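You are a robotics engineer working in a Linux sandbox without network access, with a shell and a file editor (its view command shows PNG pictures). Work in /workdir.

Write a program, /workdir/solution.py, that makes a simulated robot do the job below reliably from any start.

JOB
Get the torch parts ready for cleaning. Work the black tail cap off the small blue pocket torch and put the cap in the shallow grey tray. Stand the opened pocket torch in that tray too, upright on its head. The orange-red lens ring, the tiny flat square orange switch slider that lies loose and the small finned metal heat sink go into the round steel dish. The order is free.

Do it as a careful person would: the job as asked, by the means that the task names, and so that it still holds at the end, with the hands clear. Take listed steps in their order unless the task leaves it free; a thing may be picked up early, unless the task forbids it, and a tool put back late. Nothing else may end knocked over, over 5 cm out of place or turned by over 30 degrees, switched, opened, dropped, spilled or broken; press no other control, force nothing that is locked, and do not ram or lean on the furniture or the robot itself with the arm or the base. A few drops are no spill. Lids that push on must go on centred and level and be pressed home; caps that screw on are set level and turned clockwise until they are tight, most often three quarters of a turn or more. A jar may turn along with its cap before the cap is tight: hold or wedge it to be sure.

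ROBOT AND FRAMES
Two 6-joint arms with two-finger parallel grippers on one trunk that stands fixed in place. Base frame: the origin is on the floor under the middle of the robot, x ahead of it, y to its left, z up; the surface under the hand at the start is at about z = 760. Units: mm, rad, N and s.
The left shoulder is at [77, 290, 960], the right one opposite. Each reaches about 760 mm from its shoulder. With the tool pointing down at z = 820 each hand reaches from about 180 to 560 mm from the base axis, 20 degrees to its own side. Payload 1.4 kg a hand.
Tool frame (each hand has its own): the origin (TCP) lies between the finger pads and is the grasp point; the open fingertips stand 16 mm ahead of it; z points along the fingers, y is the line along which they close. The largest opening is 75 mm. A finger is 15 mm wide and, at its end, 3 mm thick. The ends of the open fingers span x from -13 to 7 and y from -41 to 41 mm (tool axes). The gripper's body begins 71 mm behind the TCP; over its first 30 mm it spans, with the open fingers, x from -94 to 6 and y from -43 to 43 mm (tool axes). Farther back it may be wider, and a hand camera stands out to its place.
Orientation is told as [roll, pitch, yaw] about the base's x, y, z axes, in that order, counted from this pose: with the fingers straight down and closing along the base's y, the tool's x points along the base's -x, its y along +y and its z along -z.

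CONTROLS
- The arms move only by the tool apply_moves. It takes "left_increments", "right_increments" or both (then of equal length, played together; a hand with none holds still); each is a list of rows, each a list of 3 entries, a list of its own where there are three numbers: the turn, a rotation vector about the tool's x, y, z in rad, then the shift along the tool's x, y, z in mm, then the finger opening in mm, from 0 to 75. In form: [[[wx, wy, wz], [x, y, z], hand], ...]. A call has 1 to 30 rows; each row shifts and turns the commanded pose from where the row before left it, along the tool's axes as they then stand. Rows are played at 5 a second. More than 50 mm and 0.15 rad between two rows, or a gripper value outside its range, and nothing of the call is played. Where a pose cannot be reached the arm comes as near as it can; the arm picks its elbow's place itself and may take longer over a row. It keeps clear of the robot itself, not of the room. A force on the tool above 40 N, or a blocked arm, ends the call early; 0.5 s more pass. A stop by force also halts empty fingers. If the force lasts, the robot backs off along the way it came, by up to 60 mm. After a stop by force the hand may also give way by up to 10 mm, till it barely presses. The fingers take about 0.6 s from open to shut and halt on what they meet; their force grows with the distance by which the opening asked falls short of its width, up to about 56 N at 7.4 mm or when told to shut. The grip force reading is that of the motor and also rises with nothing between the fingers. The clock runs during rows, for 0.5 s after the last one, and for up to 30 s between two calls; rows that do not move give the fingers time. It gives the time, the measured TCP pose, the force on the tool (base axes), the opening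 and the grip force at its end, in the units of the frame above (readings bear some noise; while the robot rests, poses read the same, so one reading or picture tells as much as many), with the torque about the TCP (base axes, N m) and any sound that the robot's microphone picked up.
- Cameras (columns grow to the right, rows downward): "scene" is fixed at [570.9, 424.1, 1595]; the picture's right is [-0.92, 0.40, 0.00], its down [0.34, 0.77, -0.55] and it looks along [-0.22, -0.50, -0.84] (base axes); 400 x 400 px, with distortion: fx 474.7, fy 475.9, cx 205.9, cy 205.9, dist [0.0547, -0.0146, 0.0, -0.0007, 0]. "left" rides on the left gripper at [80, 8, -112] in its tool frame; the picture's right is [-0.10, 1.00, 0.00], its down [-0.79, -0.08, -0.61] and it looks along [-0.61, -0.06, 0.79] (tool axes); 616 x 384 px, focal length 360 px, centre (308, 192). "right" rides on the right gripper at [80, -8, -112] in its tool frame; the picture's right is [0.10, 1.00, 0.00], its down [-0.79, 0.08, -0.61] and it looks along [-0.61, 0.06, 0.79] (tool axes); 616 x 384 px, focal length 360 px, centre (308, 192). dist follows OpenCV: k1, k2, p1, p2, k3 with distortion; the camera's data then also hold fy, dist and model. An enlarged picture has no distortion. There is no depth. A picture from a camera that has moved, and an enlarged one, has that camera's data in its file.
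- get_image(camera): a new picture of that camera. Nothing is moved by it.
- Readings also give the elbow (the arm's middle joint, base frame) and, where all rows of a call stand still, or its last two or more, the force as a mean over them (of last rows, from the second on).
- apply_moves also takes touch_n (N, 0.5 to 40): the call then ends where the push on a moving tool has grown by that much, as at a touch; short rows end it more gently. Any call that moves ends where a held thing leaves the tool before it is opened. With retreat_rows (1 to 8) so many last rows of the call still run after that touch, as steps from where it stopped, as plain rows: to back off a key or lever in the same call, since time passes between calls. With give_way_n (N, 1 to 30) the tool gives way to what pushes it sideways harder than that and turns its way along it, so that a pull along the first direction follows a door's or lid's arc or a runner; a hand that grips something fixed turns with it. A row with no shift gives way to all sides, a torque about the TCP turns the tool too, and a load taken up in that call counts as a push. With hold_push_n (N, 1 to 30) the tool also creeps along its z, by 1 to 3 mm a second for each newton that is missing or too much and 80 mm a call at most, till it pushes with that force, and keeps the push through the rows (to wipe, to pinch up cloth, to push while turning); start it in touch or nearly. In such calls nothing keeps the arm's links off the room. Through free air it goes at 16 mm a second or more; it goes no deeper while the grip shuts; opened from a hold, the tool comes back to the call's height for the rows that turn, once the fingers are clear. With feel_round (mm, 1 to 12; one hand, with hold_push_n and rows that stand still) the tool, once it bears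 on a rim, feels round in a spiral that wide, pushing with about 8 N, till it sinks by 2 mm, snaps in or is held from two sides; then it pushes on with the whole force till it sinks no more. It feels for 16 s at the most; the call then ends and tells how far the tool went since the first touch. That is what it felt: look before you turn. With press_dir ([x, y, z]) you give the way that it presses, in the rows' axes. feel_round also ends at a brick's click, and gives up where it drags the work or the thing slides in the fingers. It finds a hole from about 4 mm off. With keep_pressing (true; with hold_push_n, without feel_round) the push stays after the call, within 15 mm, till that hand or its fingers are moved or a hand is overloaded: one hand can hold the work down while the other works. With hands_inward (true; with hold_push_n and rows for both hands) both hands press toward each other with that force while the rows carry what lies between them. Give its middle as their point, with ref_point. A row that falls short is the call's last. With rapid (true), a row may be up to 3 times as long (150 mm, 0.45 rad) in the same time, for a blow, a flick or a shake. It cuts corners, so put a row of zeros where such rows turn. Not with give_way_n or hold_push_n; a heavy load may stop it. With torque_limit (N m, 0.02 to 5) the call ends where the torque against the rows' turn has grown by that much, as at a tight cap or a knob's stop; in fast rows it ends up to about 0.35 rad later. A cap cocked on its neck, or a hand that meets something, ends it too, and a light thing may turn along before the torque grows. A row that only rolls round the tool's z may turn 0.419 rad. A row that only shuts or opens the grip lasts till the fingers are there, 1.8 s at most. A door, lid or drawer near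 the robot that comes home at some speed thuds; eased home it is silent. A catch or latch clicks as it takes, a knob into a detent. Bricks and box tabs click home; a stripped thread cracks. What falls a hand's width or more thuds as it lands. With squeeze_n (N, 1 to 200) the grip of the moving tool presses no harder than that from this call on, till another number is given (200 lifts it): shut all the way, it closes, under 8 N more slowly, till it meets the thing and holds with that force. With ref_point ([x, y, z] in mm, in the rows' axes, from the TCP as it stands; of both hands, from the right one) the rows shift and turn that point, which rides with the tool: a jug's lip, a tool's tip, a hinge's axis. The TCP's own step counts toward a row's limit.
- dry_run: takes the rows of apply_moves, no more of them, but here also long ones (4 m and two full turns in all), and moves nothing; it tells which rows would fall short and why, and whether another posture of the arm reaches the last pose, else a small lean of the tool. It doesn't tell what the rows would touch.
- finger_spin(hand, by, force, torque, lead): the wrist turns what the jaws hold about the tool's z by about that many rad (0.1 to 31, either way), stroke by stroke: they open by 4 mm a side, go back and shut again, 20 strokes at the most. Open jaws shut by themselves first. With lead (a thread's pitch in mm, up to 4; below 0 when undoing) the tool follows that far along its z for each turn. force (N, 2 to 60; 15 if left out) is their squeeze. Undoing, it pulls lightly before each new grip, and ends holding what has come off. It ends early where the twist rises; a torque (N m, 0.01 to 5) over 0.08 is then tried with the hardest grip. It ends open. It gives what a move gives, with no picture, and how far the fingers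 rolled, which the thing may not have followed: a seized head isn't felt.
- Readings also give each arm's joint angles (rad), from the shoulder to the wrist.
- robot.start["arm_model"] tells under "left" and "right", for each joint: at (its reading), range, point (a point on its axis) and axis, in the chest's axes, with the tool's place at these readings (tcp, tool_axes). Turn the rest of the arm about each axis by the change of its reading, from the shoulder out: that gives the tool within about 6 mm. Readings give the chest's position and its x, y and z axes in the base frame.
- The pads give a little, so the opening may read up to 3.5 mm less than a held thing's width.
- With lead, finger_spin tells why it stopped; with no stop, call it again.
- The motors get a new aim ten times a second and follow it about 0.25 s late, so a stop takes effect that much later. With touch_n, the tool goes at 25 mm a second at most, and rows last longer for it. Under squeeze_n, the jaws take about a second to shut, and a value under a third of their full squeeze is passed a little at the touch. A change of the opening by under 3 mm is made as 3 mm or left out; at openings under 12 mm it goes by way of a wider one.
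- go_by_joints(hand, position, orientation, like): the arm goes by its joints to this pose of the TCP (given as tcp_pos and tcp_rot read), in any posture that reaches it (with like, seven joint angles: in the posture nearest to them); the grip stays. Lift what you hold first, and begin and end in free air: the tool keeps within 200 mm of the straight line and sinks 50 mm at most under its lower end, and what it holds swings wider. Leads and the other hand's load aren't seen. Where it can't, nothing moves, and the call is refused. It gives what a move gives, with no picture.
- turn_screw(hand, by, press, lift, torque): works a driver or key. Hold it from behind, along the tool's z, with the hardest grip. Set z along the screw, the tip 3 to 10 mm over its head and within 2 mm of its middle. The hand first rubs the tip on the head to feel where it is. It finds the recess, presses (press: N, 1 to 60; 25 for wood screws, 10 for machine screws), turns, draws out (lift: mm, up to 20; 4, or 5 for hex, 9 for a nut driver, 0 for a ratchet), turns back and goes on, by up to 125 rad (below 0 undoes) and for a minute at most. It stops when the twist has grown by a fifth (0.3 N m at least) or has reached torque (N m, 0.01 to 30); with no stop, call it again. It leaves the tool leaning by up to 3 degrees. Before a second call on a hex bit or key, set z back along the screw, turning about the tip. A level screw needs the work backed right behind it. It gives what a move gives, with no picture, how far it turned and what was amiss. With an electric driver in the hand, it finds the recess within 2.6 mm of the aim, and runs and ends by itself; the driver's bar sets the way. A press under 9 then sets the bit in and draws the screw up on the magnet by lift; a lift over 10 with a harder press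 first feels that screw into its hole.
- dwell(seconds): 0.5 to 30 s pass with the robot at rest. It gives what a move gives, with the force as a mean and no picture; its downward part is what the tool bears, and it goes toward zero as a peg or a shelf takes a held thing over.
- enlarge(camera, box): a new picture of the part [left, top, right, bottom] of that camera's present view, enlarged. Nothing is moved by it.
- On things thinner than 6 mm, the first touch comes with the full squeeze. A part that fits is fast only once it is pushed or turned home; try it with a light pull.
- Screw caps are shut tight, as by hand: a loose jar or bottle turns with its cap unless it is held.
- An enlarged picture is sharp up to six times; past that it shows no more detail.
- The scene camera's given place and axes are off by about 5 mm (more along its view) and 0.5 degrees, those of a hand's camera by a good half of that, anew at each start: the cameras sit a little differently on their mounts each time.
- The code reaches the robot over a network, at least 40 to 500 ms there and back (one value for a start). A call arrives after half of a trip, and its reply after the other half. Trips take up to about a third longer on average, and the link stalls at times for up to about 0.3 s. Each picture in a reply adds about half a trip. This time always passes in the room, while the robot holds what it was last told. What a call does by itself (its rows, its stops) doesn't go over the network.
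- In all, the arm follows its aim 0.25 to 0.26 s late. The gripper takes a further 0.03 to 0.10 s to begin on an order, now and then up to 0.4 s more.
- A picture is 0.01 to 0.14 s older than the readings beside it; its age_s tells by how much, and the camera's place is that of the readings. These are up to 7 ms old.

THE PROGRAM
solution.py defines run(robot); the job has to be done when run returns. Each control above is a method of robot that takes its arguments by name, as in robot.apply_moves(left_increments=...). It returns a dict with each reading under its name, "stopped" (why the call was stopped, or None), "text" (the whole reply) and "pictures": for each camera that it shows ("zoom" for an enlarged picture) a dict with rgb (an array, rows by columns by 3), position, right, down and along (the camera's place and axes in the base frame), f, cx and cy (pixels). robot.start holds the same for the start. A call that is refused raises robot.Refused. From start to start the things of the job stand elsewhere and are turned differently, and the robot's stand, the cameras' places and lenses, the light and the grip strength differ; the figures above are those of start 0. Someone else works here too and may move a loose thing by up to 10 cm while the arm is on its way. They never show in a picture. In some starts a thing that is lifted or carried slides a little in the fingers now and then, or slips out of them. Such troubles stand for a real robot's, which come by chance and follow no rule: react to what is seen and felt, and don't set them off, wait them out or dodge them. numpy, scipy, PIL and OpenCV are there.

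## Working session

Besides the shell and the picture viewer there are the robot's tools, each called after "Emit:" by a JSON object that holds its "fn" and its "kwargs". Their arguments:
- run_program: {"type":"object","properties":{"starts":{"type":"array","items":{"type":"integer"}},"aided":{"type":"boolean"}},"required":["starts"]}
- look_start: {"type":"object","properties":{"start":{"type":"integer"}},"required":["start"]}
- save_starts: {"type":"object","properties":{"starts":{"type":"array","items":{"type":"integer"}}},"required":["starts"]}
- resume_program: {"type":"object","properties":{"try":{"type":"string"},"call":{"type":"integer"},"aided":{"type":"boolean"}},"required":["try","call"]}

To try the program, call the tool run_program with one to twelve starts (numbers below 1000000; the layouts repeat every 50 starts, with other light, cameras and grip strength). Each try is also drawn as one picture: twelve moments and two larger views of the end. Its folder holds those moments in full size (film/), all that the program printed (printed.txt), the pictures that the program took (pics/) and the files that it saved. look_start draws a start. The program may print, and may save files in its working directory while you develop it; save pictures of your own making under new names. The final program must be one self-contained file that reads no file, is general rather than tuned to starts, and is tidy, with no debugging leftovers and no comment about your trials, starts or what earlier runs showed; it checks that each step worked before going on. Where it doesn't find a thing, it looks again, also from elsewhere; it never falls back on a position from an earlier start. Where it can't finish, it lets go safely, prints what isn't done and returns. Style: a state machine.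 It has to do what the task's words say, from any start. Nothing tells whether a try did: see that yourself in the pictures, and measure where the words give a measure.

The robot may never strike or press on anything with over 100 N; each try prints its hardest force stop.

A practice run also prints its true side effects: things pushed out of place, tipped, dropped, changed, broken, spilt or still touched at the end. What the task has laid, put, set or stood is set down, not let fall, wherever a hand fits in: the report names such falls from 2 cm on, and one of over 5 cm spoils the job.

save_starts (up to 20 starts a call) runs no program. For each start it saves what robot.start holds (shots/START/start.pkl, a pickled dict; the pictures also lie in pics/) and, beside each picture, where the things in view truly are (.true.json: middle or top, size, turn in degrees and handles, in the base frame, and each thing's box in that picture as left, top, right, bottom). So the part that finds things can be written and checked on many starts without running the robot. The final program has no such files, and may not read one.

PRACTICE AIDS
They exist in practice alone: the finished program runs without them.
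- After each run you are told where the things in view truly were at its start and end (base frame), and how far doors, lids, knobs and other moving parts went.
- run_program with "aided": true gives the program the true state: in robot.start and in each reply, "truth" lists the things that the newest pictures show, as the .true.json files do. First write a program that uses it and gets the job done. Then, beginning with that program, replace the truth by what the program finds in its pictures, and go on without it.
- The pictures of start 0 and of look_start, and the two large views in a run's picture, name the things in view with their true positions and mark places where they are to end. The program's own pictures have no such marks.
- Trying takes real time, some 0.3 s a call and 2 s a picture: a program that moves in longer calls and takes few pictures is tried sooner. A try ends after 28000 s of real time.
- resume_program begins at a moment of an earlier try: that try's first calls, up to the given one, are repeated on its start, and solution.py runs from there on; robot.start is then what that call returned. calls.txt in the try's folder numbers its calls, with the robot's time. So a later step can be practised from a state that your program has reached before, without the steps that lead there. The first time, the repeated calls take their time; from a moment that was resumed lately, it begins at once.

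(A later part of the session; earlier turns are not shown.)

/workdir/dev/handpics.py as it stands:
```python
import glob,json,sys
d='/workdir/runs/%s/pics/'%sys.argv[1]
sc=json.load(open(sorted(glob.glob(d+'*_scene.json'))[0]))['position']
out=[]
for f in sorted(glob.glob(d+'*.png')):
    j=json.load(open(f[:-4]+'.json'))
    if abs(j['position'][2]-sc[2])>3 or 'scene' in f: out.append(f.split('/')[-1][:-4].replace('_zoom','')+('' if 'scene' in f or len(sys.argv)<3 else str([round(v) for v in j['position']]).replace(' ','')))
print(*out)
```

Emit:
{"fn": "run_program", "kwargs": {"starts": [147,148,149,150,151,202,153,154,155,156,157,158]}}

```text
start 147: the program ran to its end; ended at 1088 s after 660 calls; force stops 0; side effects: lens ring on the floor; picture: runs/049_start147/film.png
truly, at the start (base frame, mm): pocket torch middle [593.0, -49.0, 798.0], turned 51.0 degrees; parts tray top [471.0, -317.0, 764.0], turned 138.0 degrees; lens ring middle [400.0, -45.0, 765.0], turned 91.0 degrees; steel dish middle [549.0, 81.0, 781.0], turned 65.0 degrees; switch cap middle [498.0, 155.0, 761.0], turned 66.0 degrees; used heat sink middle [557.0, 204.0, 766.0], turned 54.0 degrees; torch tail cap middle [593.0, -49.0, 844.0], turned 51.0 degrees; parts tray middle [471.0, -317.0, 772.0], turned 138.0 degrees
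truly, at the end (base frame, mm): pocket torch middle [507.0, -348.0, 802.0], turned -161.0 degrees; parts tray top [471.0, -310.0, 764.0], turned 138.0 degrees; steel dish middle [547.0, 73.0, 781.0], turned 62.0 degrees; used heat sink middle [558.0, 71.0, 776.0], turned 61.0 degrees; torch tail cap middle [448.0, -290.0, 772.0], turned -160.0 degrees; pocket torch switch middle [502.0, -333.0, 808.0], slid to 1.3 (shut 0.0, open 6.0); parts tray middle [471.0, -310.0, 772.0], turned 138.0 degrees
truly, parts that move: volume knob turns from 0 (shut) to 270 (open) degrees: 70 at the start, 70 to 70 on the way, 70 at the end; bass knob turns from -135 (shut) to 135 (open) degrees: -0 at the start, -0 to -0 on the way, -0 at the end; treble knob turns from -135 (shut) to 135 (open) degrees: 50 at the start, 50 to 50 on the way, 50 at the end; small black clip jaw turns from 0 (shut) to 14 (open) degrees: -0 at the start, -0 to -0 on the way, -0 at the end; pocket torch switch slides from 0 (shut) to 6 (open) mm: -0 at the start, -0 to 1.4 on the way, 1.3 at the end; red clip jaw turns from 0 (shut) to 14 (open) degrees: -0 at the start, -0 to -0 on the way, -0 at the end
take: the right arm was stopped: stopped in row 4 (right hand): the held thing left the tool; the commanded pose is now the measured one
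hand_over: the right arm was stopped: stopped in row 16 (right hand): the held thing left the tool; the commanded pose is now the measured one
take: the heat sink is not where it was
search: the lens ring is not to be seen
take: the left arm was stopped: stopped in row 4 (left hand): the held thing left the tool; the commanded pose is now the measured one
search: the lens ring is not to be seen
search: the lens ring is not to be seen
not done: the lens ring is not in the steel dish, or was not seen there

start 148: the program ran to its end; ended at 340 s after 282 calls; force stops 0; side effects: none; picture: runs/049_start148/film.png
truly, at the start (base frame, mm): pocket torch middle [581.0, 17.0, 798.0], turned -159.0 degrees; parts tray top [453.0, -270.0, 764.0], turned 171.0 degrees; lens ring middle [442.0, 114.0, 765.0], turned -25.0 degrees; steel dish middle [502.0, 279.0, 781.0], turned -98.0 degrees; switch cap middle [414.0, 258.0, 761.0], turned -169.0 degrees; used heat sink middle [570.0, 367.0, 766.0], turned -79.0 degrees; parts tray middle [453.0, -270.0, 772.0], turned 171.0 degrees; torch tail cap middle [581.0, 17.0, 844.0], turned -159.0 degrees; pocket torch switch middle [576.0, 31.0, 802.0], slid to -0.0 (shut 0.0, open 6.0)
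truly, at the end (base frame, mm): pocket torch middle [415.0, -265.0, 802.0], turned 178.0 degrees; parts tray top [454.0, -273.0, 764.0], turned 171.0 degrees; lens ring middle [493.0, 282.0, 786.0], turned 6.0 degrees; steel dish middle [505.0, 280.0, 781.0], turned -98.0 degrees; switch cap middle [513.0, 281.0, 768.0], turned 179.0 degrees; used heat sink middle [503.0, 280.0, 776.0], turned -91.0 degrees; pocket torch switch middle [415.0, -250.0, 806.0], slid to -0.0 (shut 0.0, open 6.0); parts tray middle [454.0, -273.0, 772.0], turned 171.0 degrees; torch tail cap middle [503.0, -274.0, 772.0], turned 175.0 degrees
truly, parts that move: pocket torch switch slides from 0 (shut) to 6 (open) mm: -0 at the start, -0 to -0 on the way, -0 at the end; volume knob turns from 0 (shut) to 270 (open) degrees: 70 at the start, 70 to 70 on the way, 70 at the end; bass knob turns from -135 (shut) to 135 (open) degrees: -0 at the start, -0 to -0 on the way, -0 at the end; treble knob turns from -135 (shut) to 135 (open) degrees: 50 at the start, 50 to 50 on the way, 50 at the end; red clip jaw turns from 0 (shut) to 14 (open) degrees: -0 at the start, -0 to -0 on the way, -0 at the end; cell tester sliding contact slides from 0 (shut) to 12 (open) mm: 0 at the start, 0 to 0 on the way, 0 at the end

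start 149: the program ran to its end; ended at 514 s after 357 calls; force stops 0; side effects: none; picture: runs/049_start149/film.png
truly, at the start (base frame, mm): pocket torch middle [547.0, -36.0, 798.0], turned -11.0 degrees; parts tray top [471.0, -322.0, 764.0], turned 14.0 degrees; lens ring middle [357.0, 80.0, 765.0], turned 49.0 degrees; steel dish middle [557.0, 178.0, 781.0], turned -161.0 degrees; switch cap middle [447.0, -1.0, 761.0], turned -1.0 degrees; used heat sink middle [538.0, 308.0, 766.0], turned 133.0 degrees; torch tail cap middle [547.0, -36.0, 844.0], turned -11.0 degrees; pocket torch switch middle [544.0, -51.0, 802.0], slid to -0.0 (shut 0.0, open 6.0); parts tray middle [471.0, -322.0, 772.0], turned 14.0 degrees; treble knob middle [649.0, 102.0, 771.0], turned to 50.0 degrees (shut -135.0, open 135.0); bass knob middle [654.0, 83.0, 771.0], turned to -0.0 degrees (shut -135.0, open 135.0); volume knob middle [658.0, 64.0, 771.0], turned to 70.0 degrees (shut 0.0, open 270.0); stylus middle [620.0, -351.0, 764.0], turned 75.0 degrees
truly, at the end (base frame, mm): pocket torch middle [530.0, -320.0, 802.0], turned -43.0 degrees; parts tray top [471.0, -322.0, 764.0], turned 14.0 degrees; lens ring middle [554.0, 175.0, 784.0], turned 80.0 degrees; steel dish middle [559.0, 177.0, 781.0], turned -161.0 degrees; switch cap middle [567.0, 172.0, 768.0], turned -15.0 degrees; used heat sink middle [572.0, 181.0, 776.0], turned -166.0 degrees; torch tail cap middle [435.0, -335.0, 772.0], turned -45.0 degrees; parts tray middle [471.0, -322.0, 772.0], turned 14.0 degrees; sponge middle [470.0, 650.0, 776.0]; stylus middle [620.0, -351.0, 764.0], turned 75.0 degrees
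truly, parts that move: pocket torch switch slides from 0 (shut) to 6 (open) mm: -0 at the start, -0 to -0 on the way, -0 at the end; treble knob turns from -135 (shut) to 135 (open) degrees: 50 at the start, 50 to 50 on the way, 50 at the end; bass knob turns from -135 (shut) to 135 (open) degrees: -0 at the start, -0 to -0 on the way, -0 at the end; volume knob turns from 0 (shut) to 270 (open) degrees: 70 at the start, 70 to 70 on the way, 70 at the end; phone power button slides from 0 (shut) to 0 (open) mm: -0 at the start, -0 to -0 on the way, -0 at the end; red clip jaw turns from 0 (shut) to 14 (open) degrees: -0 at the start, -0 to -0 on the way, -0 at the end; cell tester sliding contact slides from 0 (shut) to 12 (open) mm: 0 at the start, 0 to 0 on the way, 0 at the end
take: the heat sink is not where it was

start 150: the program ran to its end; ended at 404 s after 300 calls; force stops 0; side effects: none; picture: runs/049_start150/film.png
truly, at the start (base frame, mm): pocket torch middle [549.0, -33.0, 798.0], turned 179.0 degrees; parts tray top [455.0, -217.0, 764.0], turned -167.0 degrees; lens ring middle [390.0, 46.0, 765.0], turned 26.0 degrees; steel dish middle [531.0, 181.0, 781.0], turned 92.0 degrees; switch cap middle [480.0, 33.0, 761.0], turned 169.0 degrees; used heat sink middle [470.0, 100.0, 766.0], turned 70.0 degrees; parts tray middle [455.0, -217.0, 772.0], turned -167.0 degrees; torch tail cap middle [549.0, -33.0, 844.0], turned 179.0 degrees; pocket torch switch middle [549.0, -18.0, 802.0], slid to -0.0 (shut 0.0, open 6.0); volume knob middle [658.0, 64.0, 771.0], turned to 70.0 degrees (shut 0.0, open 270.0); bass knob middle [654.0, 83.0, 771.0], turned to -0.0 degrees (shut -135.0, open 135.0); stylus middle [620.0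, -351.0, 764.0], turned 75.0 degrees
truly, at the end (base frame, mm): pocket torch middle [501.0, -204.0, 802.0], turned 160.0 degrees; parts tray top [455.0, -217.0, 764.0], turned -167.0 degrees; lens ring middle [543.0, 166.0, 788.0], turned 53.0 degrees; steel dish middle [533.0, 175.0, 781.0], turned 89.0 degrees; switch cap middle [548.0, 170.0, 768.0], turned 162.0 degrees; used heat sink middle [534.0, 173.0, 775.0], turned 73.0 degrees; torch tail cap middle [404.0, -225.0, 772.0], turned 161.0 degrees; parts tray middle [455.0, -217.0, 772.0], turned -167.0 degrees; pocket torch switch middle [506.0, -190.0, 806.0], slid to -0.0 (shut 0.0, open 6.0)
truly, parts that move: pocket torch switch slides from 0 (shut) to 6 (open) mm: -0 at the start, -0 to -0 on the way, -0 at the end; volume knob turns from 0 (shut) to 270 (open) degrees: 70 at the start, 70 to 70 on the way, 70 at the end; bass knob turns from -135 (shut) to 135 (open) degrees: -0 at the start, -0 to -0 on the way, -0 at the end; treble knob turns from -135 (shut) to 135 (open) degrees: 50 at the start, 50 to 50 on the way, 50 at the end; red clip jaw turns from 0 (shut) to 14 (open) degrees: -0 at the start, -0 to -0 on the way, -0 at the end; phone power button slides from 0 (shut) to 0 (open) mm: -0 at the start, -0 to -0 on the way, -0 at the end; cell tester sliding contact slides from 0 (shut) to 12 (open) mm: 0 at the start, 0 to 0 on the way, 0 at the end
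take: the switch slider is not where it was

start 151: the program ran to its end; ended at 509 s after 326 calls; force stops 0; side effects: none; picture: runs/049_start151/film.png
truly, at the start (base frame, mm): pocket torch middle [635.0, -140.0, 798.0], turned -91.0 degrees; parts tray top [590.0, -349.0, 764.0], turned -101.0 degrees; lens ring middle [478.0, -7.0, 765.0], turned 43.0 degrees; steel dish middle [610.0, -4.0, 781.0], turned 125.0 degrees; switch cap middle [417.0, 55.0, 761.0], turned -24.0 degrees; used heat sink middle [600.0, 125.0, 766.0], turned 173.0 degrees; torch tail cap middle [635.0, -140.0, 844.0], turned -91.0 degrees; pocket torch switch middle [620.0, -140.0, 802.0], slid to -0.0 (shut 0.0, open 6.0); parts tray middle [590.0, -349.0, 772.0], turned -101.0 degrees
truly, at the end (base frame, mm): pocket torch middle [600.0, -309.0, 802.0], turned -109.0 degrees; parts tray top [590.0, -349.0, 764.0], turned -101.0 degrees; lens ring middle [630.0, -9.0, 788.0], turned 47.0 degrees; steel dish middle [615.0, -7.0, 781.0], turned 122.0 degrees; switch cap middle [633.0, -14.0, 768.0], turned 149.0 degrees; used heat sink middle [619.0, -6.0, 775.0], turned 149.0 degrees; torch tail cap middle [561.0, -394.0, 772.0], turned -116.0 degrees; parts tray middle [590.0, -349.0, 772.0], turned -101.0 degrees; sponge middle [570.0, 600.0, 776.0]
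truly, parts that move: pocket torch switch slides from 0 (shut) to 6 (open) mm: -0 at the start, -0 to -0 on the way, -0 at the end; volume knob turns from 0 (shut) to 270 (open) degrees: 70 at the start, 70 to 70 on the way, 70 at the end; red clip jaw turns from 0 (shut) to 14 (open) degrees: -0 at the start, -0 to -0 on the way, -0 at the end; bass knob turns from -135 (shut) to 135 (open) degrees: -0 at the start, -0 to -0 on the way, -0 at the end; treble knob turns from -135 (shut) to 135 (open) degrees: 50 at the start, 50 to 50 on the way, 50 at the end; small black clip jaw turns from 0 (shut) to 14 (open) degrees: -0 at the start, -0 to -0 on the way, -0 at the end
put: the left arm was stopped: stopped in row 5 (left hand): the held thing left the tool; the commanded pose is now the measured one

start 202: the program ran to its end; ended at 331 s after 270 calls; force stops 0; side effects: none; picture: runs/049_start202/film.png
truly, at the start (base frame, mm): pocket torch middle [450.0, -34.0, 798.0], turned 69.0 degrees; parts tray top [600.0, -181.0, 764.0], turned -1.0 degrees; lens ring middle [489.0, 58.0, 765.0], turned 93.0 degrees; steel dish middle [586.0, 115.0, 781.0], turned 77.0 degrees; switch cap middle [395.0, 120.0, 761.0], turned -30.0 degrees; used heat sink middle [532.0, 348.0, 766.0], turned -25.0 degrees; torch tail cap middle [450.0, -34.0, 844.0], turned 69.0 degrees; parts tray middle [600.0, -181.0, 772.0], turned -1.0 degrees
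truly, at the end (base frame, mm): pocket torch middle [634.0, -178.0, 802.0], turned 47.0 degrees; parts tray top [600.0, -181.0, 764.0], turned -1.0 degrees; lens ring middle [604.0, 108.0, 788.0], turned 130.0 degrees; steel dish middle [592.0, 113.0, 781.0], turned 78.0 degrees; switch cap middle [601.0, 108.0, 768.0], turned -23.0 degrees; used heat sink middle [590.0, 114.0, 775.0], turned -24.0 degrees; sponge middle [520.0, 650.0, 776.0]; torch tail cap middle [559.0, -193.0, 772.0], turned 46.0 degrees
truly, parts that move: pocket torch switch slides from 0 (shut) to 6 (open) mm: -0 at the start, -0 to -0 on the way, -0 at the end; volume knob turns from 0 (shut) to 270 (open) degrees: 70 at the start, 70 to 70 on the way, 70 at the end; bass knob turns from -135 (shut) to 135 (open) degrees: -0 at the start, -0 to -0 on the way, -0 at the end; treble knob turns from -135 (shut) to 135 (open) degrees: 50 at the start, 50 to 50 on the way, 50 at the end; red clip jaw turns from 0 (shut) to 14 (open) degrees: -0 at the start, -0 to -0 on the way, -0 at the end; cell tester sliding contact slides from 0 (shut) to 12 (open) mm: 0 at the start, 0 to 0 on the way, 0 at the end; phone power button slides from 0 (shut) to 0 (open) mm: -0 at the start, -0 to -0 on the way, -0 at the end

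start 153: the program ran to its end; ended at 471 s after 308 calls; force stops 0; side effects: none; picture: runs/049_start153/film.png
truly, at the start (base frame, mm): pocket torch middle [573.0, -16.0, 798.0], turned -39.0 degrees; parts tray top [471.0, -279.0, 764.0], turned 6.0 degrees; lens ring middle [393.0, 28.0, 765.0], turned -116.0 degrees; steel dish middle [564.0, 214.0, 781.0], turned 59.0 degrees; switch cap middle [340.0, 83.0, 761.0], turned 104.0 degrees; used heat sink middle [390.0, 224.0, 766.0], turned -146.0 degrees; parts tray middle [471.0, -279.0, 772.0], turned 6.0 degrees; torch tail cap middle [573.0, -16.0, 844.0], turned -39.0 degrees; pocket torch switch middle [563.0, -28.0, 802.0], slid to -0.0 (shut 0.0, open 6.0); treble knob middle [649.0, 152.0, 771.0], turned to 50.0 degrees (shut -135.0, open 135.0); bass knob middle [654.0, 133.0, 771.0], turned to -0.0 degrees (shut -135.0, open 135.0); volume knob middle [658.0, 114.0, 771.0], turned to 70.0 degrees (shut 0.0, open 270.0); stylus middle [620.0, -301.0, 764.0], turned 75.0 degrees
truly, at the end (base frame, mm): pocket torch middle [519.0, -275.0, 802.0], turned -35.0 degrees; parts tray top [471.0, -279.0, 764.0], turned 6.0 degrees; lens ring middle [578.0, 219.0, 787.0], turned -83.0 degrees; steel dish middle [565.0, 215.0, 781.0], turned 59.0 degrees; switch cap middle [580.0, 207.0, 768.0], turned 172.0 degrees; used heat sink middle [570.0, 216.0, 776.0], turned 174.0 degrees; torch tail cap middle [432.0, -287.0, 772.0], turned -34.0 degrees; parts tray middle [471.0, -279.0, 772.0], turned 6.0 degrees; pocket torch switch middle [511.0, -287.0, 806.0], slid to -0.0 (shut 0.0, open 6.0); block battery middle [605.0, -479.0, 768.0], turned 82.0 degrees
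truly, parts that move: pocket torch switch slides from 0 (shut) to 6 (open) mm: -0 at the start, -0 to -0 on the way, -0 at the end; treble knob turns from -135 (shut) to 135 (open) degrees: 50 at the start, 50 to 50 on the way, 50 at the end; bass knob turns from -135 (shut) to 135 (open) degrees: -0 at the start, -0 to -0 on the way, -0 at the end; volume knob turns from 0 (shut) to 270 (open) degrees: 70 at the start, 70 to 70 on the way, 70 at the end; red clip jaw turns from 0 (shut) to 14 (open) degrees: -0 at the start, -0 to -0 on the way, -0 at the end; cell tester sliding contact slides from 0 (shut) to 12 (open) mm: 0 at the start, 0 to 0 on the way, 0 at the end
take: the right arm was stopped: stopped in row 4 (right hand): the held thing left the tool; the commanded pose is now the measured one

start 154: the program ran to its end; ended at 402 s after 341 calls; force stops 0; side effects: none; picture: runs/049_start154/film.png
truly, at the start (base frame, mm): pocket torch middle [602.0, -87.0, 798.0], turned -169.0 degrees; parts tray top [482.0, -319.0, 764.0], turned 134.0 degrees; lens ring middle [413.0, -91.0, 765.0], turned -163.0 degrees; steel dish middle [578.0, 91.0, 781.0], turned 168.0 degrees; switch cap middle [550.0, 223.0, 761.0], turned 8.0 degrees; used heat sink middle [481.0, 102.0, 766.0], turned 63.0 degrees; parts tray middle [482.0, -319.0, 772.0], turned 134.0 degrees; torch tail cap middle [602.0, -87.0, 844.0], turned -169.0 degrees; pocket torch switch middle [599.0, -72.0, 802.0], slid to -0.0 (shut 0.0, open 6.0)
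truly, at the end (base frame, mm): pocket torch middle [518.0, -356.0, 802.0], turned 165.0 degrees; parts tray top [482.0, -319.0, 764.0], turned 134.0 degrees; lens ring middle [587.0, 76.0, 786.0], turned -142.0 degrees; steel dish middle [588.0, 89.0, 781.0], turned 150.0 degrees; switch cap middle [599.0, 86.0, 768.0], turned -33.0 degrees; used heat sink middle [596.0, 82.0, 776.0], turned 61.0 degrees; torch tail cap middle [446.0, -297.0, 772.0], turned 167.0 degrees; parts tray middle [482.0, -319.0, 772.0], turned 134.0 degrees; sponge middle [520.0, 650.0, 776.0]
truly, parts that move: pocket torch switch slides from 0 (shut) to 6 (open) mm: -0 at the start, -0 to -0 on the way, -0 at the end; red clip jaw turns from 0 (shut) to 14 (open) degrees: -0 at the start, -0 to -0 on the way, -0 at the end; volume knob turns from 0 (shut) to 270 (open) degrees: 70 at the start, 70 to 70 on the way, 70 at the end; bass knob turns from -135 (shut) to 135 (open) degrees: -0 at the start, -0 to -0 on the way, -0 at the end; treble knob turns from -135 (shut) to 135 (open) degrees: 50 at the start, 50 to 50 on the way, 50 at the end; cell tester sliding contact slides from 0 (shut) to 12 (open) mm: 0 at the start, 0 to 0 on the way, 0 at the end; phone power button slides from 0 (shut) to 0 (open) mm: -0 at the start, -0 to -0 on the way, -0 at the end; small black clip jaw turns from 0 (shut) to 14 (open) degrees: -0 at the start, -0 to -0 on the way, -0 at the end
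take: the lens ring is not where it was

start 155: the program ran to its end; ended at 457 s after 293 calls; force stops 0; side effects: none; picture: runs/049_start155/film.png
truly, at the start (base frame, mm): pocket torch middle [443.0, -40.0, 798.0], turned 24.0 degrees; parts tray top [446.0, -205.0, 764.0], turned -18.0 degrees; lens ring middle [422.0, 33.0, 765.0], turned -129.0 degrees; steel dish middle [568.0, 108.0, 781.0], turned -122.0 degrees; switch cap middle [487.0, 301.0, 761.0], turned -80.0 degrees; used heat sink middle [621.0, 265.0, 766.0], turned -123.0 degrees; torch tail cap middle [443.0, -40.0, 844.0], turned 24.0 degrees; pocket torch switch middle [449.0, -54.0, 802.0], slid to -0.0 (shut 0.0, open 6.0); parts tray middle [446.0, -205.0, 772.0], turned -18.0 degrees
truly, at the end (base frame, mm): pocket torch middle [489.0, -223.0, 802.0], turned 2.0 degrees; parts tray top [445.0, -202.0, 764.0], turned -18.0 degrees; lens ring middle [574.0, 99.0, 784.0], turned -124.0 degrees; steel dish middle [568.0, 104.0, 781.0], turned -122.0 degrees; switch cap middle [573.0, 98.0, 768.0], turned -116.0 degrees; used heat sink middle [559.0, 103.0, 773.0], turned -115.0 degrees; torch tail cap middle [407.0, -184.0, 772.0], turned 11.0 degrees; pocket torch switch middle [490.0, -238.0, 806.0], slid to -0.0 (shut 0.0, open 6.0); parts tray middle [445.0, -202.0, 772.0], turned -18.0 degrees
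truly, parts that move: pocket torch switch slides from 0 (shut) to 6 (open) mm: -0 at the start, -0 to -0 on the way, -0 at the end; volume knob turns from 0 (shut) to 270 (open) degrees: 70 at the start, 70 to 70 on the way, 70 at the end; bass knob turns from -135 (shut) to 135 (open) degrees: -0 at the start, -0 to -0 on the way, -0 at the end; treble knob turns from -135 (shut) to 135 (open) degrees: 50 at the start, 50 to 50 on the way, 50 at the end; red clip jaw turns from 0 (shut) to 14 (open) degrees: -0 at the start, -0 to -0 on the way, -0 at the end; cell tester sliding contact slides from 0 (shut) to 12 (open) mm: 0 at the start, 0 to 0 on the way, 0 at the end; small black clip jaw turns from 0 (shut) to 14 (open) degrees: -0 at the start, -0 to -0 on the way, -0 at the end

start 156: the program ran to its end; ended at 411 s after 331 calls; force stops 0; side effects: none; picture: runs/049_start156/film.png
truly, at the start (base frame, mm): pocket torch middle [471.0, -23.0, 798.0], turned -81.0 degrees; parts tray top [469.0, -278.0, 764.0], turned -20.0 degrees; lens ring middle [412.0, 86.0, 765.0], turned 87.0 degrees; steel dish middle [540.0, 228.0, 781.0], turned -78.0 degrees; switch cap middle [321.0, 304.0, 761.0], turned -72.0 degrees; used heat sink middle [502.0, 360.0, 766.0], turned 138.0 degrees; torch tail cap middle [471.0, -23.0, 844.0], turned -81.0 degrees; pocket torch switch middle [456.0, -26.0, 802.0], slid to -0.0 (shut 0.0, open 6.0); parts tray middle [469.0, -278.0, 772.0], turned -20.0 degrees; treble knob middle [649.0, 152.0, 771.0], turned to 50.0 degrees (shut -135.0, open 135.0); bass knob middle [654.0, 133.0, 771.0], turned to -0.0 degrees (shut -135.0, open 135.0); volume knob middle [658.0, 114.0, 771.0], turned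 to 70.0 degrees (shut 0.0, open 270.0); stylus middle [620.0, -301.0, 764.0], turned 75.0 degrees; amplifier middle [707.0, 145.0, 770.0], turned 102.0 degrees
truly, at the end (base frame, mm): pocket torch middle [422.0, -266.0, 802.0], turned -106.0 degrees; parts tray top [469.0, -280.0, 764.0], turned -20.0 degrees; lens ring middle [555.0, 228.0, 785.0], turned 118.0 degrees; steel dish middle [542.0, 229.0, 781.0], turned -77.0 degrees; switch cap middle [559.0, 227.0, 768.0], turned -8.0 degrees; used heat sink middle [541.0, 231.0, 773.0], turned 172.0 degrees; pocket torch switch middle [407.0, -262.0, 806.0], slid to -0.0 (shut 0.0, open 6.0); parts tray middle [469.0, -280.0, 772.0], turned -20.0 degrees; torch tail cap middle [502.0, -291.0, 772.0], turned -116.0 degrees; block battery middle [605.0, -479.0, 768.0], turned 82.0 degrees
truly, parts that move: pocket torch switch slides from 0 (shut) to 6 (open) mm: -0 at the start, -0 to -0 on the way, -0 at the end; treble knob turns from -135 (shut) to 135 (open) degrees: 50 at the start, 50 to 50 on the way, 50 at the end; bass knob turns from -135 (shut) to 135 (open) degrees: -0 at the start, -0 to -0 on the way, -0 at the end; volume knob turns from 0 (shut) to 270 (open) degrees: 70 at the start, 70 to 70 on the way, 70 at the end; red clip jaw turns from 0 (shut) to 14 (open) degrees: -0 at the start, -0 to -0 on the way, -0 at the end
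take: the lens ring is not where it was

start 157: the program ran to its end; ended at 345 s after 289 calls; force stops 0; side effects: none; picture: runs/049_start157/film.png
truly, at the start (base frame, mm): pocket torch middle [566.0, -26.0, 798.0], turned -179.0 degrees; parts tray top [454.0, -239.0, 764.0], turned 143.0 degrees; lens ring middle [364.0, -46.0, 765.0], turned 177.0 degrees; steel dish middle [508.0, 257.0, 781.0], turned 124.0 degrees; switch cap middle [344.0, 57.0, 761.0], turned -6.0 degrees; used heat sink middle [383.0, 355.0, 766.0], turned -149.0 degrees; parts tray middle [454.0, -239.0, 772.0], turned 143.0 degrees; torch tail cap middle [566.0, -26.0, 844.0], turned -179.0 degrees; pocket torch switch middle [566.0, -11.0, 802.0], slid to -0.0 (shut 0.0, open 6.0); treble knob middle [649.0, 152.0, 771.0], turned to 50.0 degrees (shut -135.0, open 135.0); bass knob middle [654.0, 133.0, 771.0], turned to -0.0 degrees (shut -135.0, open 135.0); volume knob middle [658.0, 114.0, 771.0], turned to 70.0 degrees (shut 0.0, open 270.0); stylus middle [620.0, -301.0, 764.0], turned 75.0 degrees
truly, at the end (base frame, mm): pocket torch middle [487.0, -263.0, 802.0], turned 156.0 degrees; parts tray top [454.0, -239.0, 764.0], turned 143.0 degrees; lens ring middle [497.0, 257.0, 786.0], turned -137.0 degrees; steel dish middle [508.0, 257.0, 781.0], turned 124.0 degrees; switch cap middle [517.0, 258.0, 768.0], turned -4.0 degrees; used heat sink middle [506.0, 257.0, 776.0], turned 175.0 degrees; torch tail cap middle [419.0, -213.0, 772.0], turned 166.0 degrees; parts tray middle [454.0, -239.0, 772.0], turned 143.0 degrees; block battery middle [605.0, -479.0, 768.0], turned 82.0 degrees
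truly, parts that move: pocket torch switch slides from 0 (shut) to 6 (open) mm: -0 at the start, -0 to -0 on the way, -0 at the end; treble knob turns from -135 (shut) to 135 (open) degrees: 50 at the start, 50 to 50 on the way, 50 at the end; bass knob turns from -135 (shut) to 135 (open) degrees: -0 at the start, -0 to -0 on the way, -0 at the end; volume knob turns from 0 (shut) to 270 (open) degrees: 70 at the start, 70 to 70 on the way, 70 at the end; red clip jaw turns from 0 (shut) to 14 (open) degrees: -0 at the start, -0 to -0 on the way, -0 at the end; cell tester sliding contact slides from 0 (shut) to 12 (open) mm: 0 at the start, 0 to 0 on the way, 0 at the end

start 158: the program ran to its end; ended at 381 s after 300 calls; force stops 0; side effects: none; picture: runs/049_start158/film.png
truly, at the start (base frame, mm): pocket torch middle [587.0, -97.0, 798.0], turned 45.0 degrees; parts tray top [459.0, -190.0, 764.0], turned 83.0 degrees; lens ring middle [473.0, 76.0, 765.0], turned 103.0 degrees; steel dish middle [607.0, 206.0, 781.0], turned 180.0 degrees; switch cap middle [411.0, 119.0, 761.0], turned 68.0 degrees; used heat sink middle [420.0, 266.0, 766.0], turned -170.0 degrees; parts tray middle [459.0, -190.0, 772.0], turned 83.0 degrees; torch tail cap middle [587.0, -97.0, 844.0], turned 45.0 degrees
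truly, at the end (base frame, mm): pocket torch middle [464.0, -143.0, 802.0], turned 44.0 degrees; parts tray top [459.0, -190.0, 764.0], turned 83.0 degrees; lens ring middle [620.0, 204.0, 789.0], turned 123.0 degrees; steel dish middle [609.0, 206.0, 781.0], turned 179.0 degrees; switch cap middle [626.0, 203.0, 768.0], turned 168.0 degrees; used heat sink middle [617.0, 204.0, 776.0], turned 167.0 degrees; torch tail cap middle [453.0, -235.0, 772.0], turned 32.0 degrees; parts tray middle [459.0, -190.0, 772.0], turned 83.0 degrees
truly, parts that move: red clip jaw turns from 0 (shut) to 14 (open) degrees: -0 at the start, -0 to -0 on the way, -0 at the end; volume knob turns from 0 (shut) to 270 (open) degrees: 70 at the start, 70 to 70 on the way, 70 at the end; bass knob turns from -135 (shut) to 135 (open) degrees: -0 at the start, -0 to -0 on the way, -0 at the end; pocket torch switch slides from 0 (shut) to 6 (open) mm: -0 at the start, -0 to -0 on the way, -0 at the end; treble knob turns from -135 (shut) to 135 (open) degrees: 50 at the start, 50 to 50 on the way, 50 at the end
take: the switch slider is not where it was
```

```bash
cd /workdir/dev; python3 handpics.py 049_start147 1 | tr ' ' '\n' | awk 'NR>30' | tr '\n' ' ' | cut -c1-2600
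```

```text
172_scene 181[422,244,957] 185[442,230,895] 188[460,219,870] 193[474,207,835] 199[402,145,996] 202[441,134,916] 213[395,150,1002] 214[395,150,1002] 217_scene 235_scene 251_left[218,138,1112] 254_left[222,324,1112] 256_left[422,402,1066] 258_left[329,157,1044] 261_right[220,-139,1114] 264_right[222,-325,1114] 266_right[422,-404,1066] 268_right[327,-157,1046] 270_scene 288_scene 305[229,19,955] 309[268,69,909] 312[264,65,901] 320[292,48,846] 328[295,46,846] 345_scene 362_scene 379[434,139,1003] 382[424,142,939] 385[424,145,942] 392[427,141,882] 400[426,136,883] 410_scene 427_scene 444[436,138,1005] 447[429,140,939] 450[426,144,941] 457[430,140,882] 468[426,137,885] 476[427,135,884] 485[382,-256,908] 487[321,-116,1034] 489[340,-101,1020] 491[345,-92,1009] 499[349,-92,1005] 503[349,-97,1010] 510[352,-96,1007] 513[353,-96,1009] 519[436,-229,1013] 523[314,-339,1023] 525[353,-309,938] 534[355,-305,916] 539[387,-242,907] 541[385,-196,894] 544[401,-172,888] 551[315,-316,1018] 552[315,-316,1018] 554[380,-339,949] 556[380,-339,949] 563[386,-341,943] 566_scene 584_scene 600_left[219,141,1112] 602_left[223,323,1113] 604_left[422,405,1065] 606_left[328,157,1041] 609_right[220,-140,1113] 611_right[222,-323,1113] 613_right[424,-406,1067] 616_right[327,-156,1044] 618_scene 636_scene 652_left[218,138,1112] 654_left[222,326,1112] 656_left[421,401,1066] 658_left[329,157,1042] 661_right[219,-140,1114] 663_right[221,-326,1113] 665_right[422,-406,1068] 667_right[329,-155,1043] 670_scene 688_scene 
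```

View /workdir/runs/049_start147/film.png

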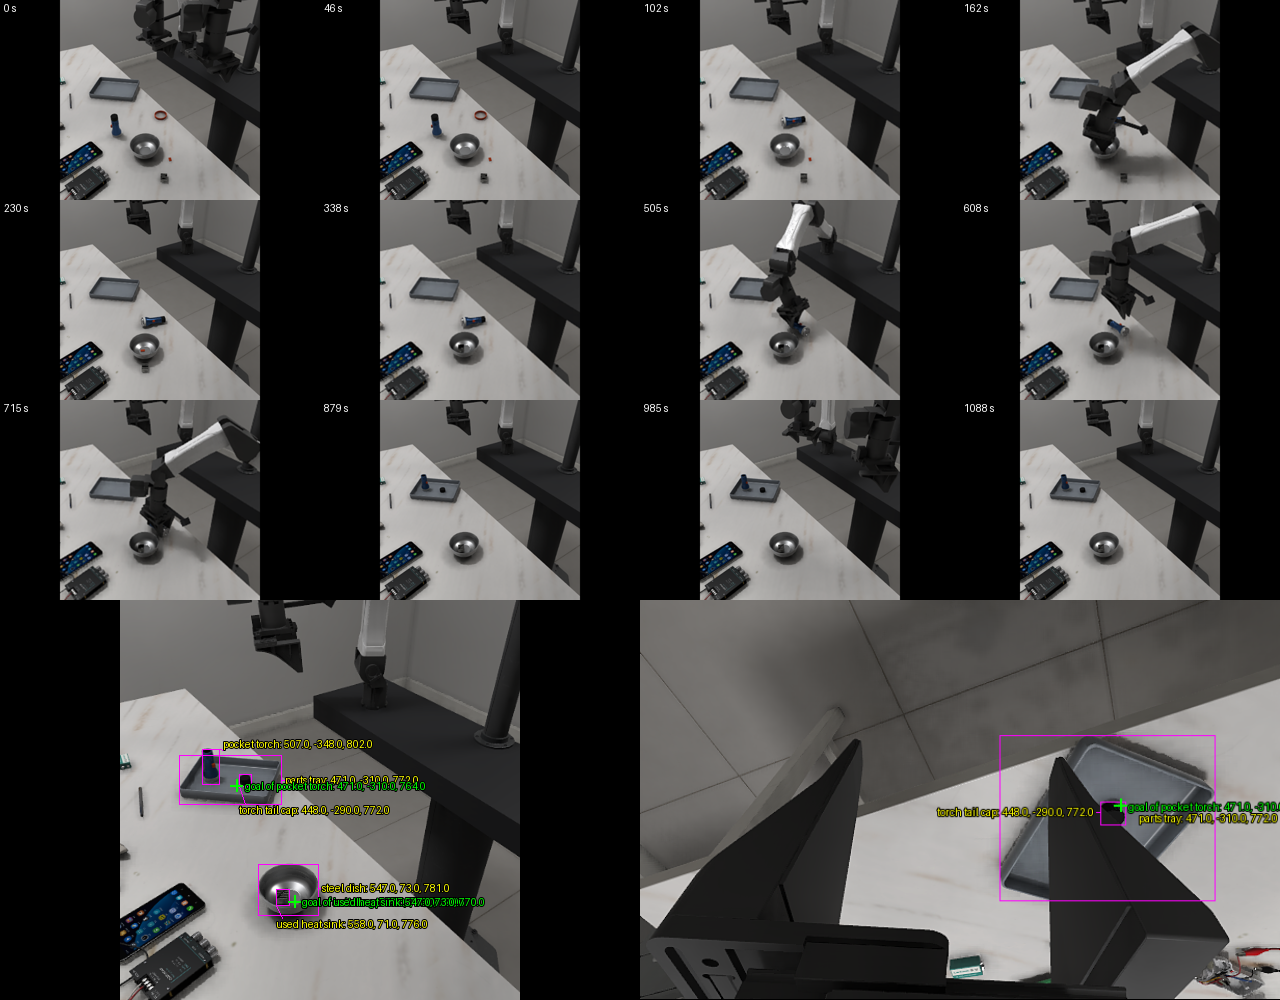

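```bash
cd /workdir/dev; md5sum ../solution.py
```

```text
c32cdf8c26af1800e3d9f8fe4757c824  ../solution.py
```

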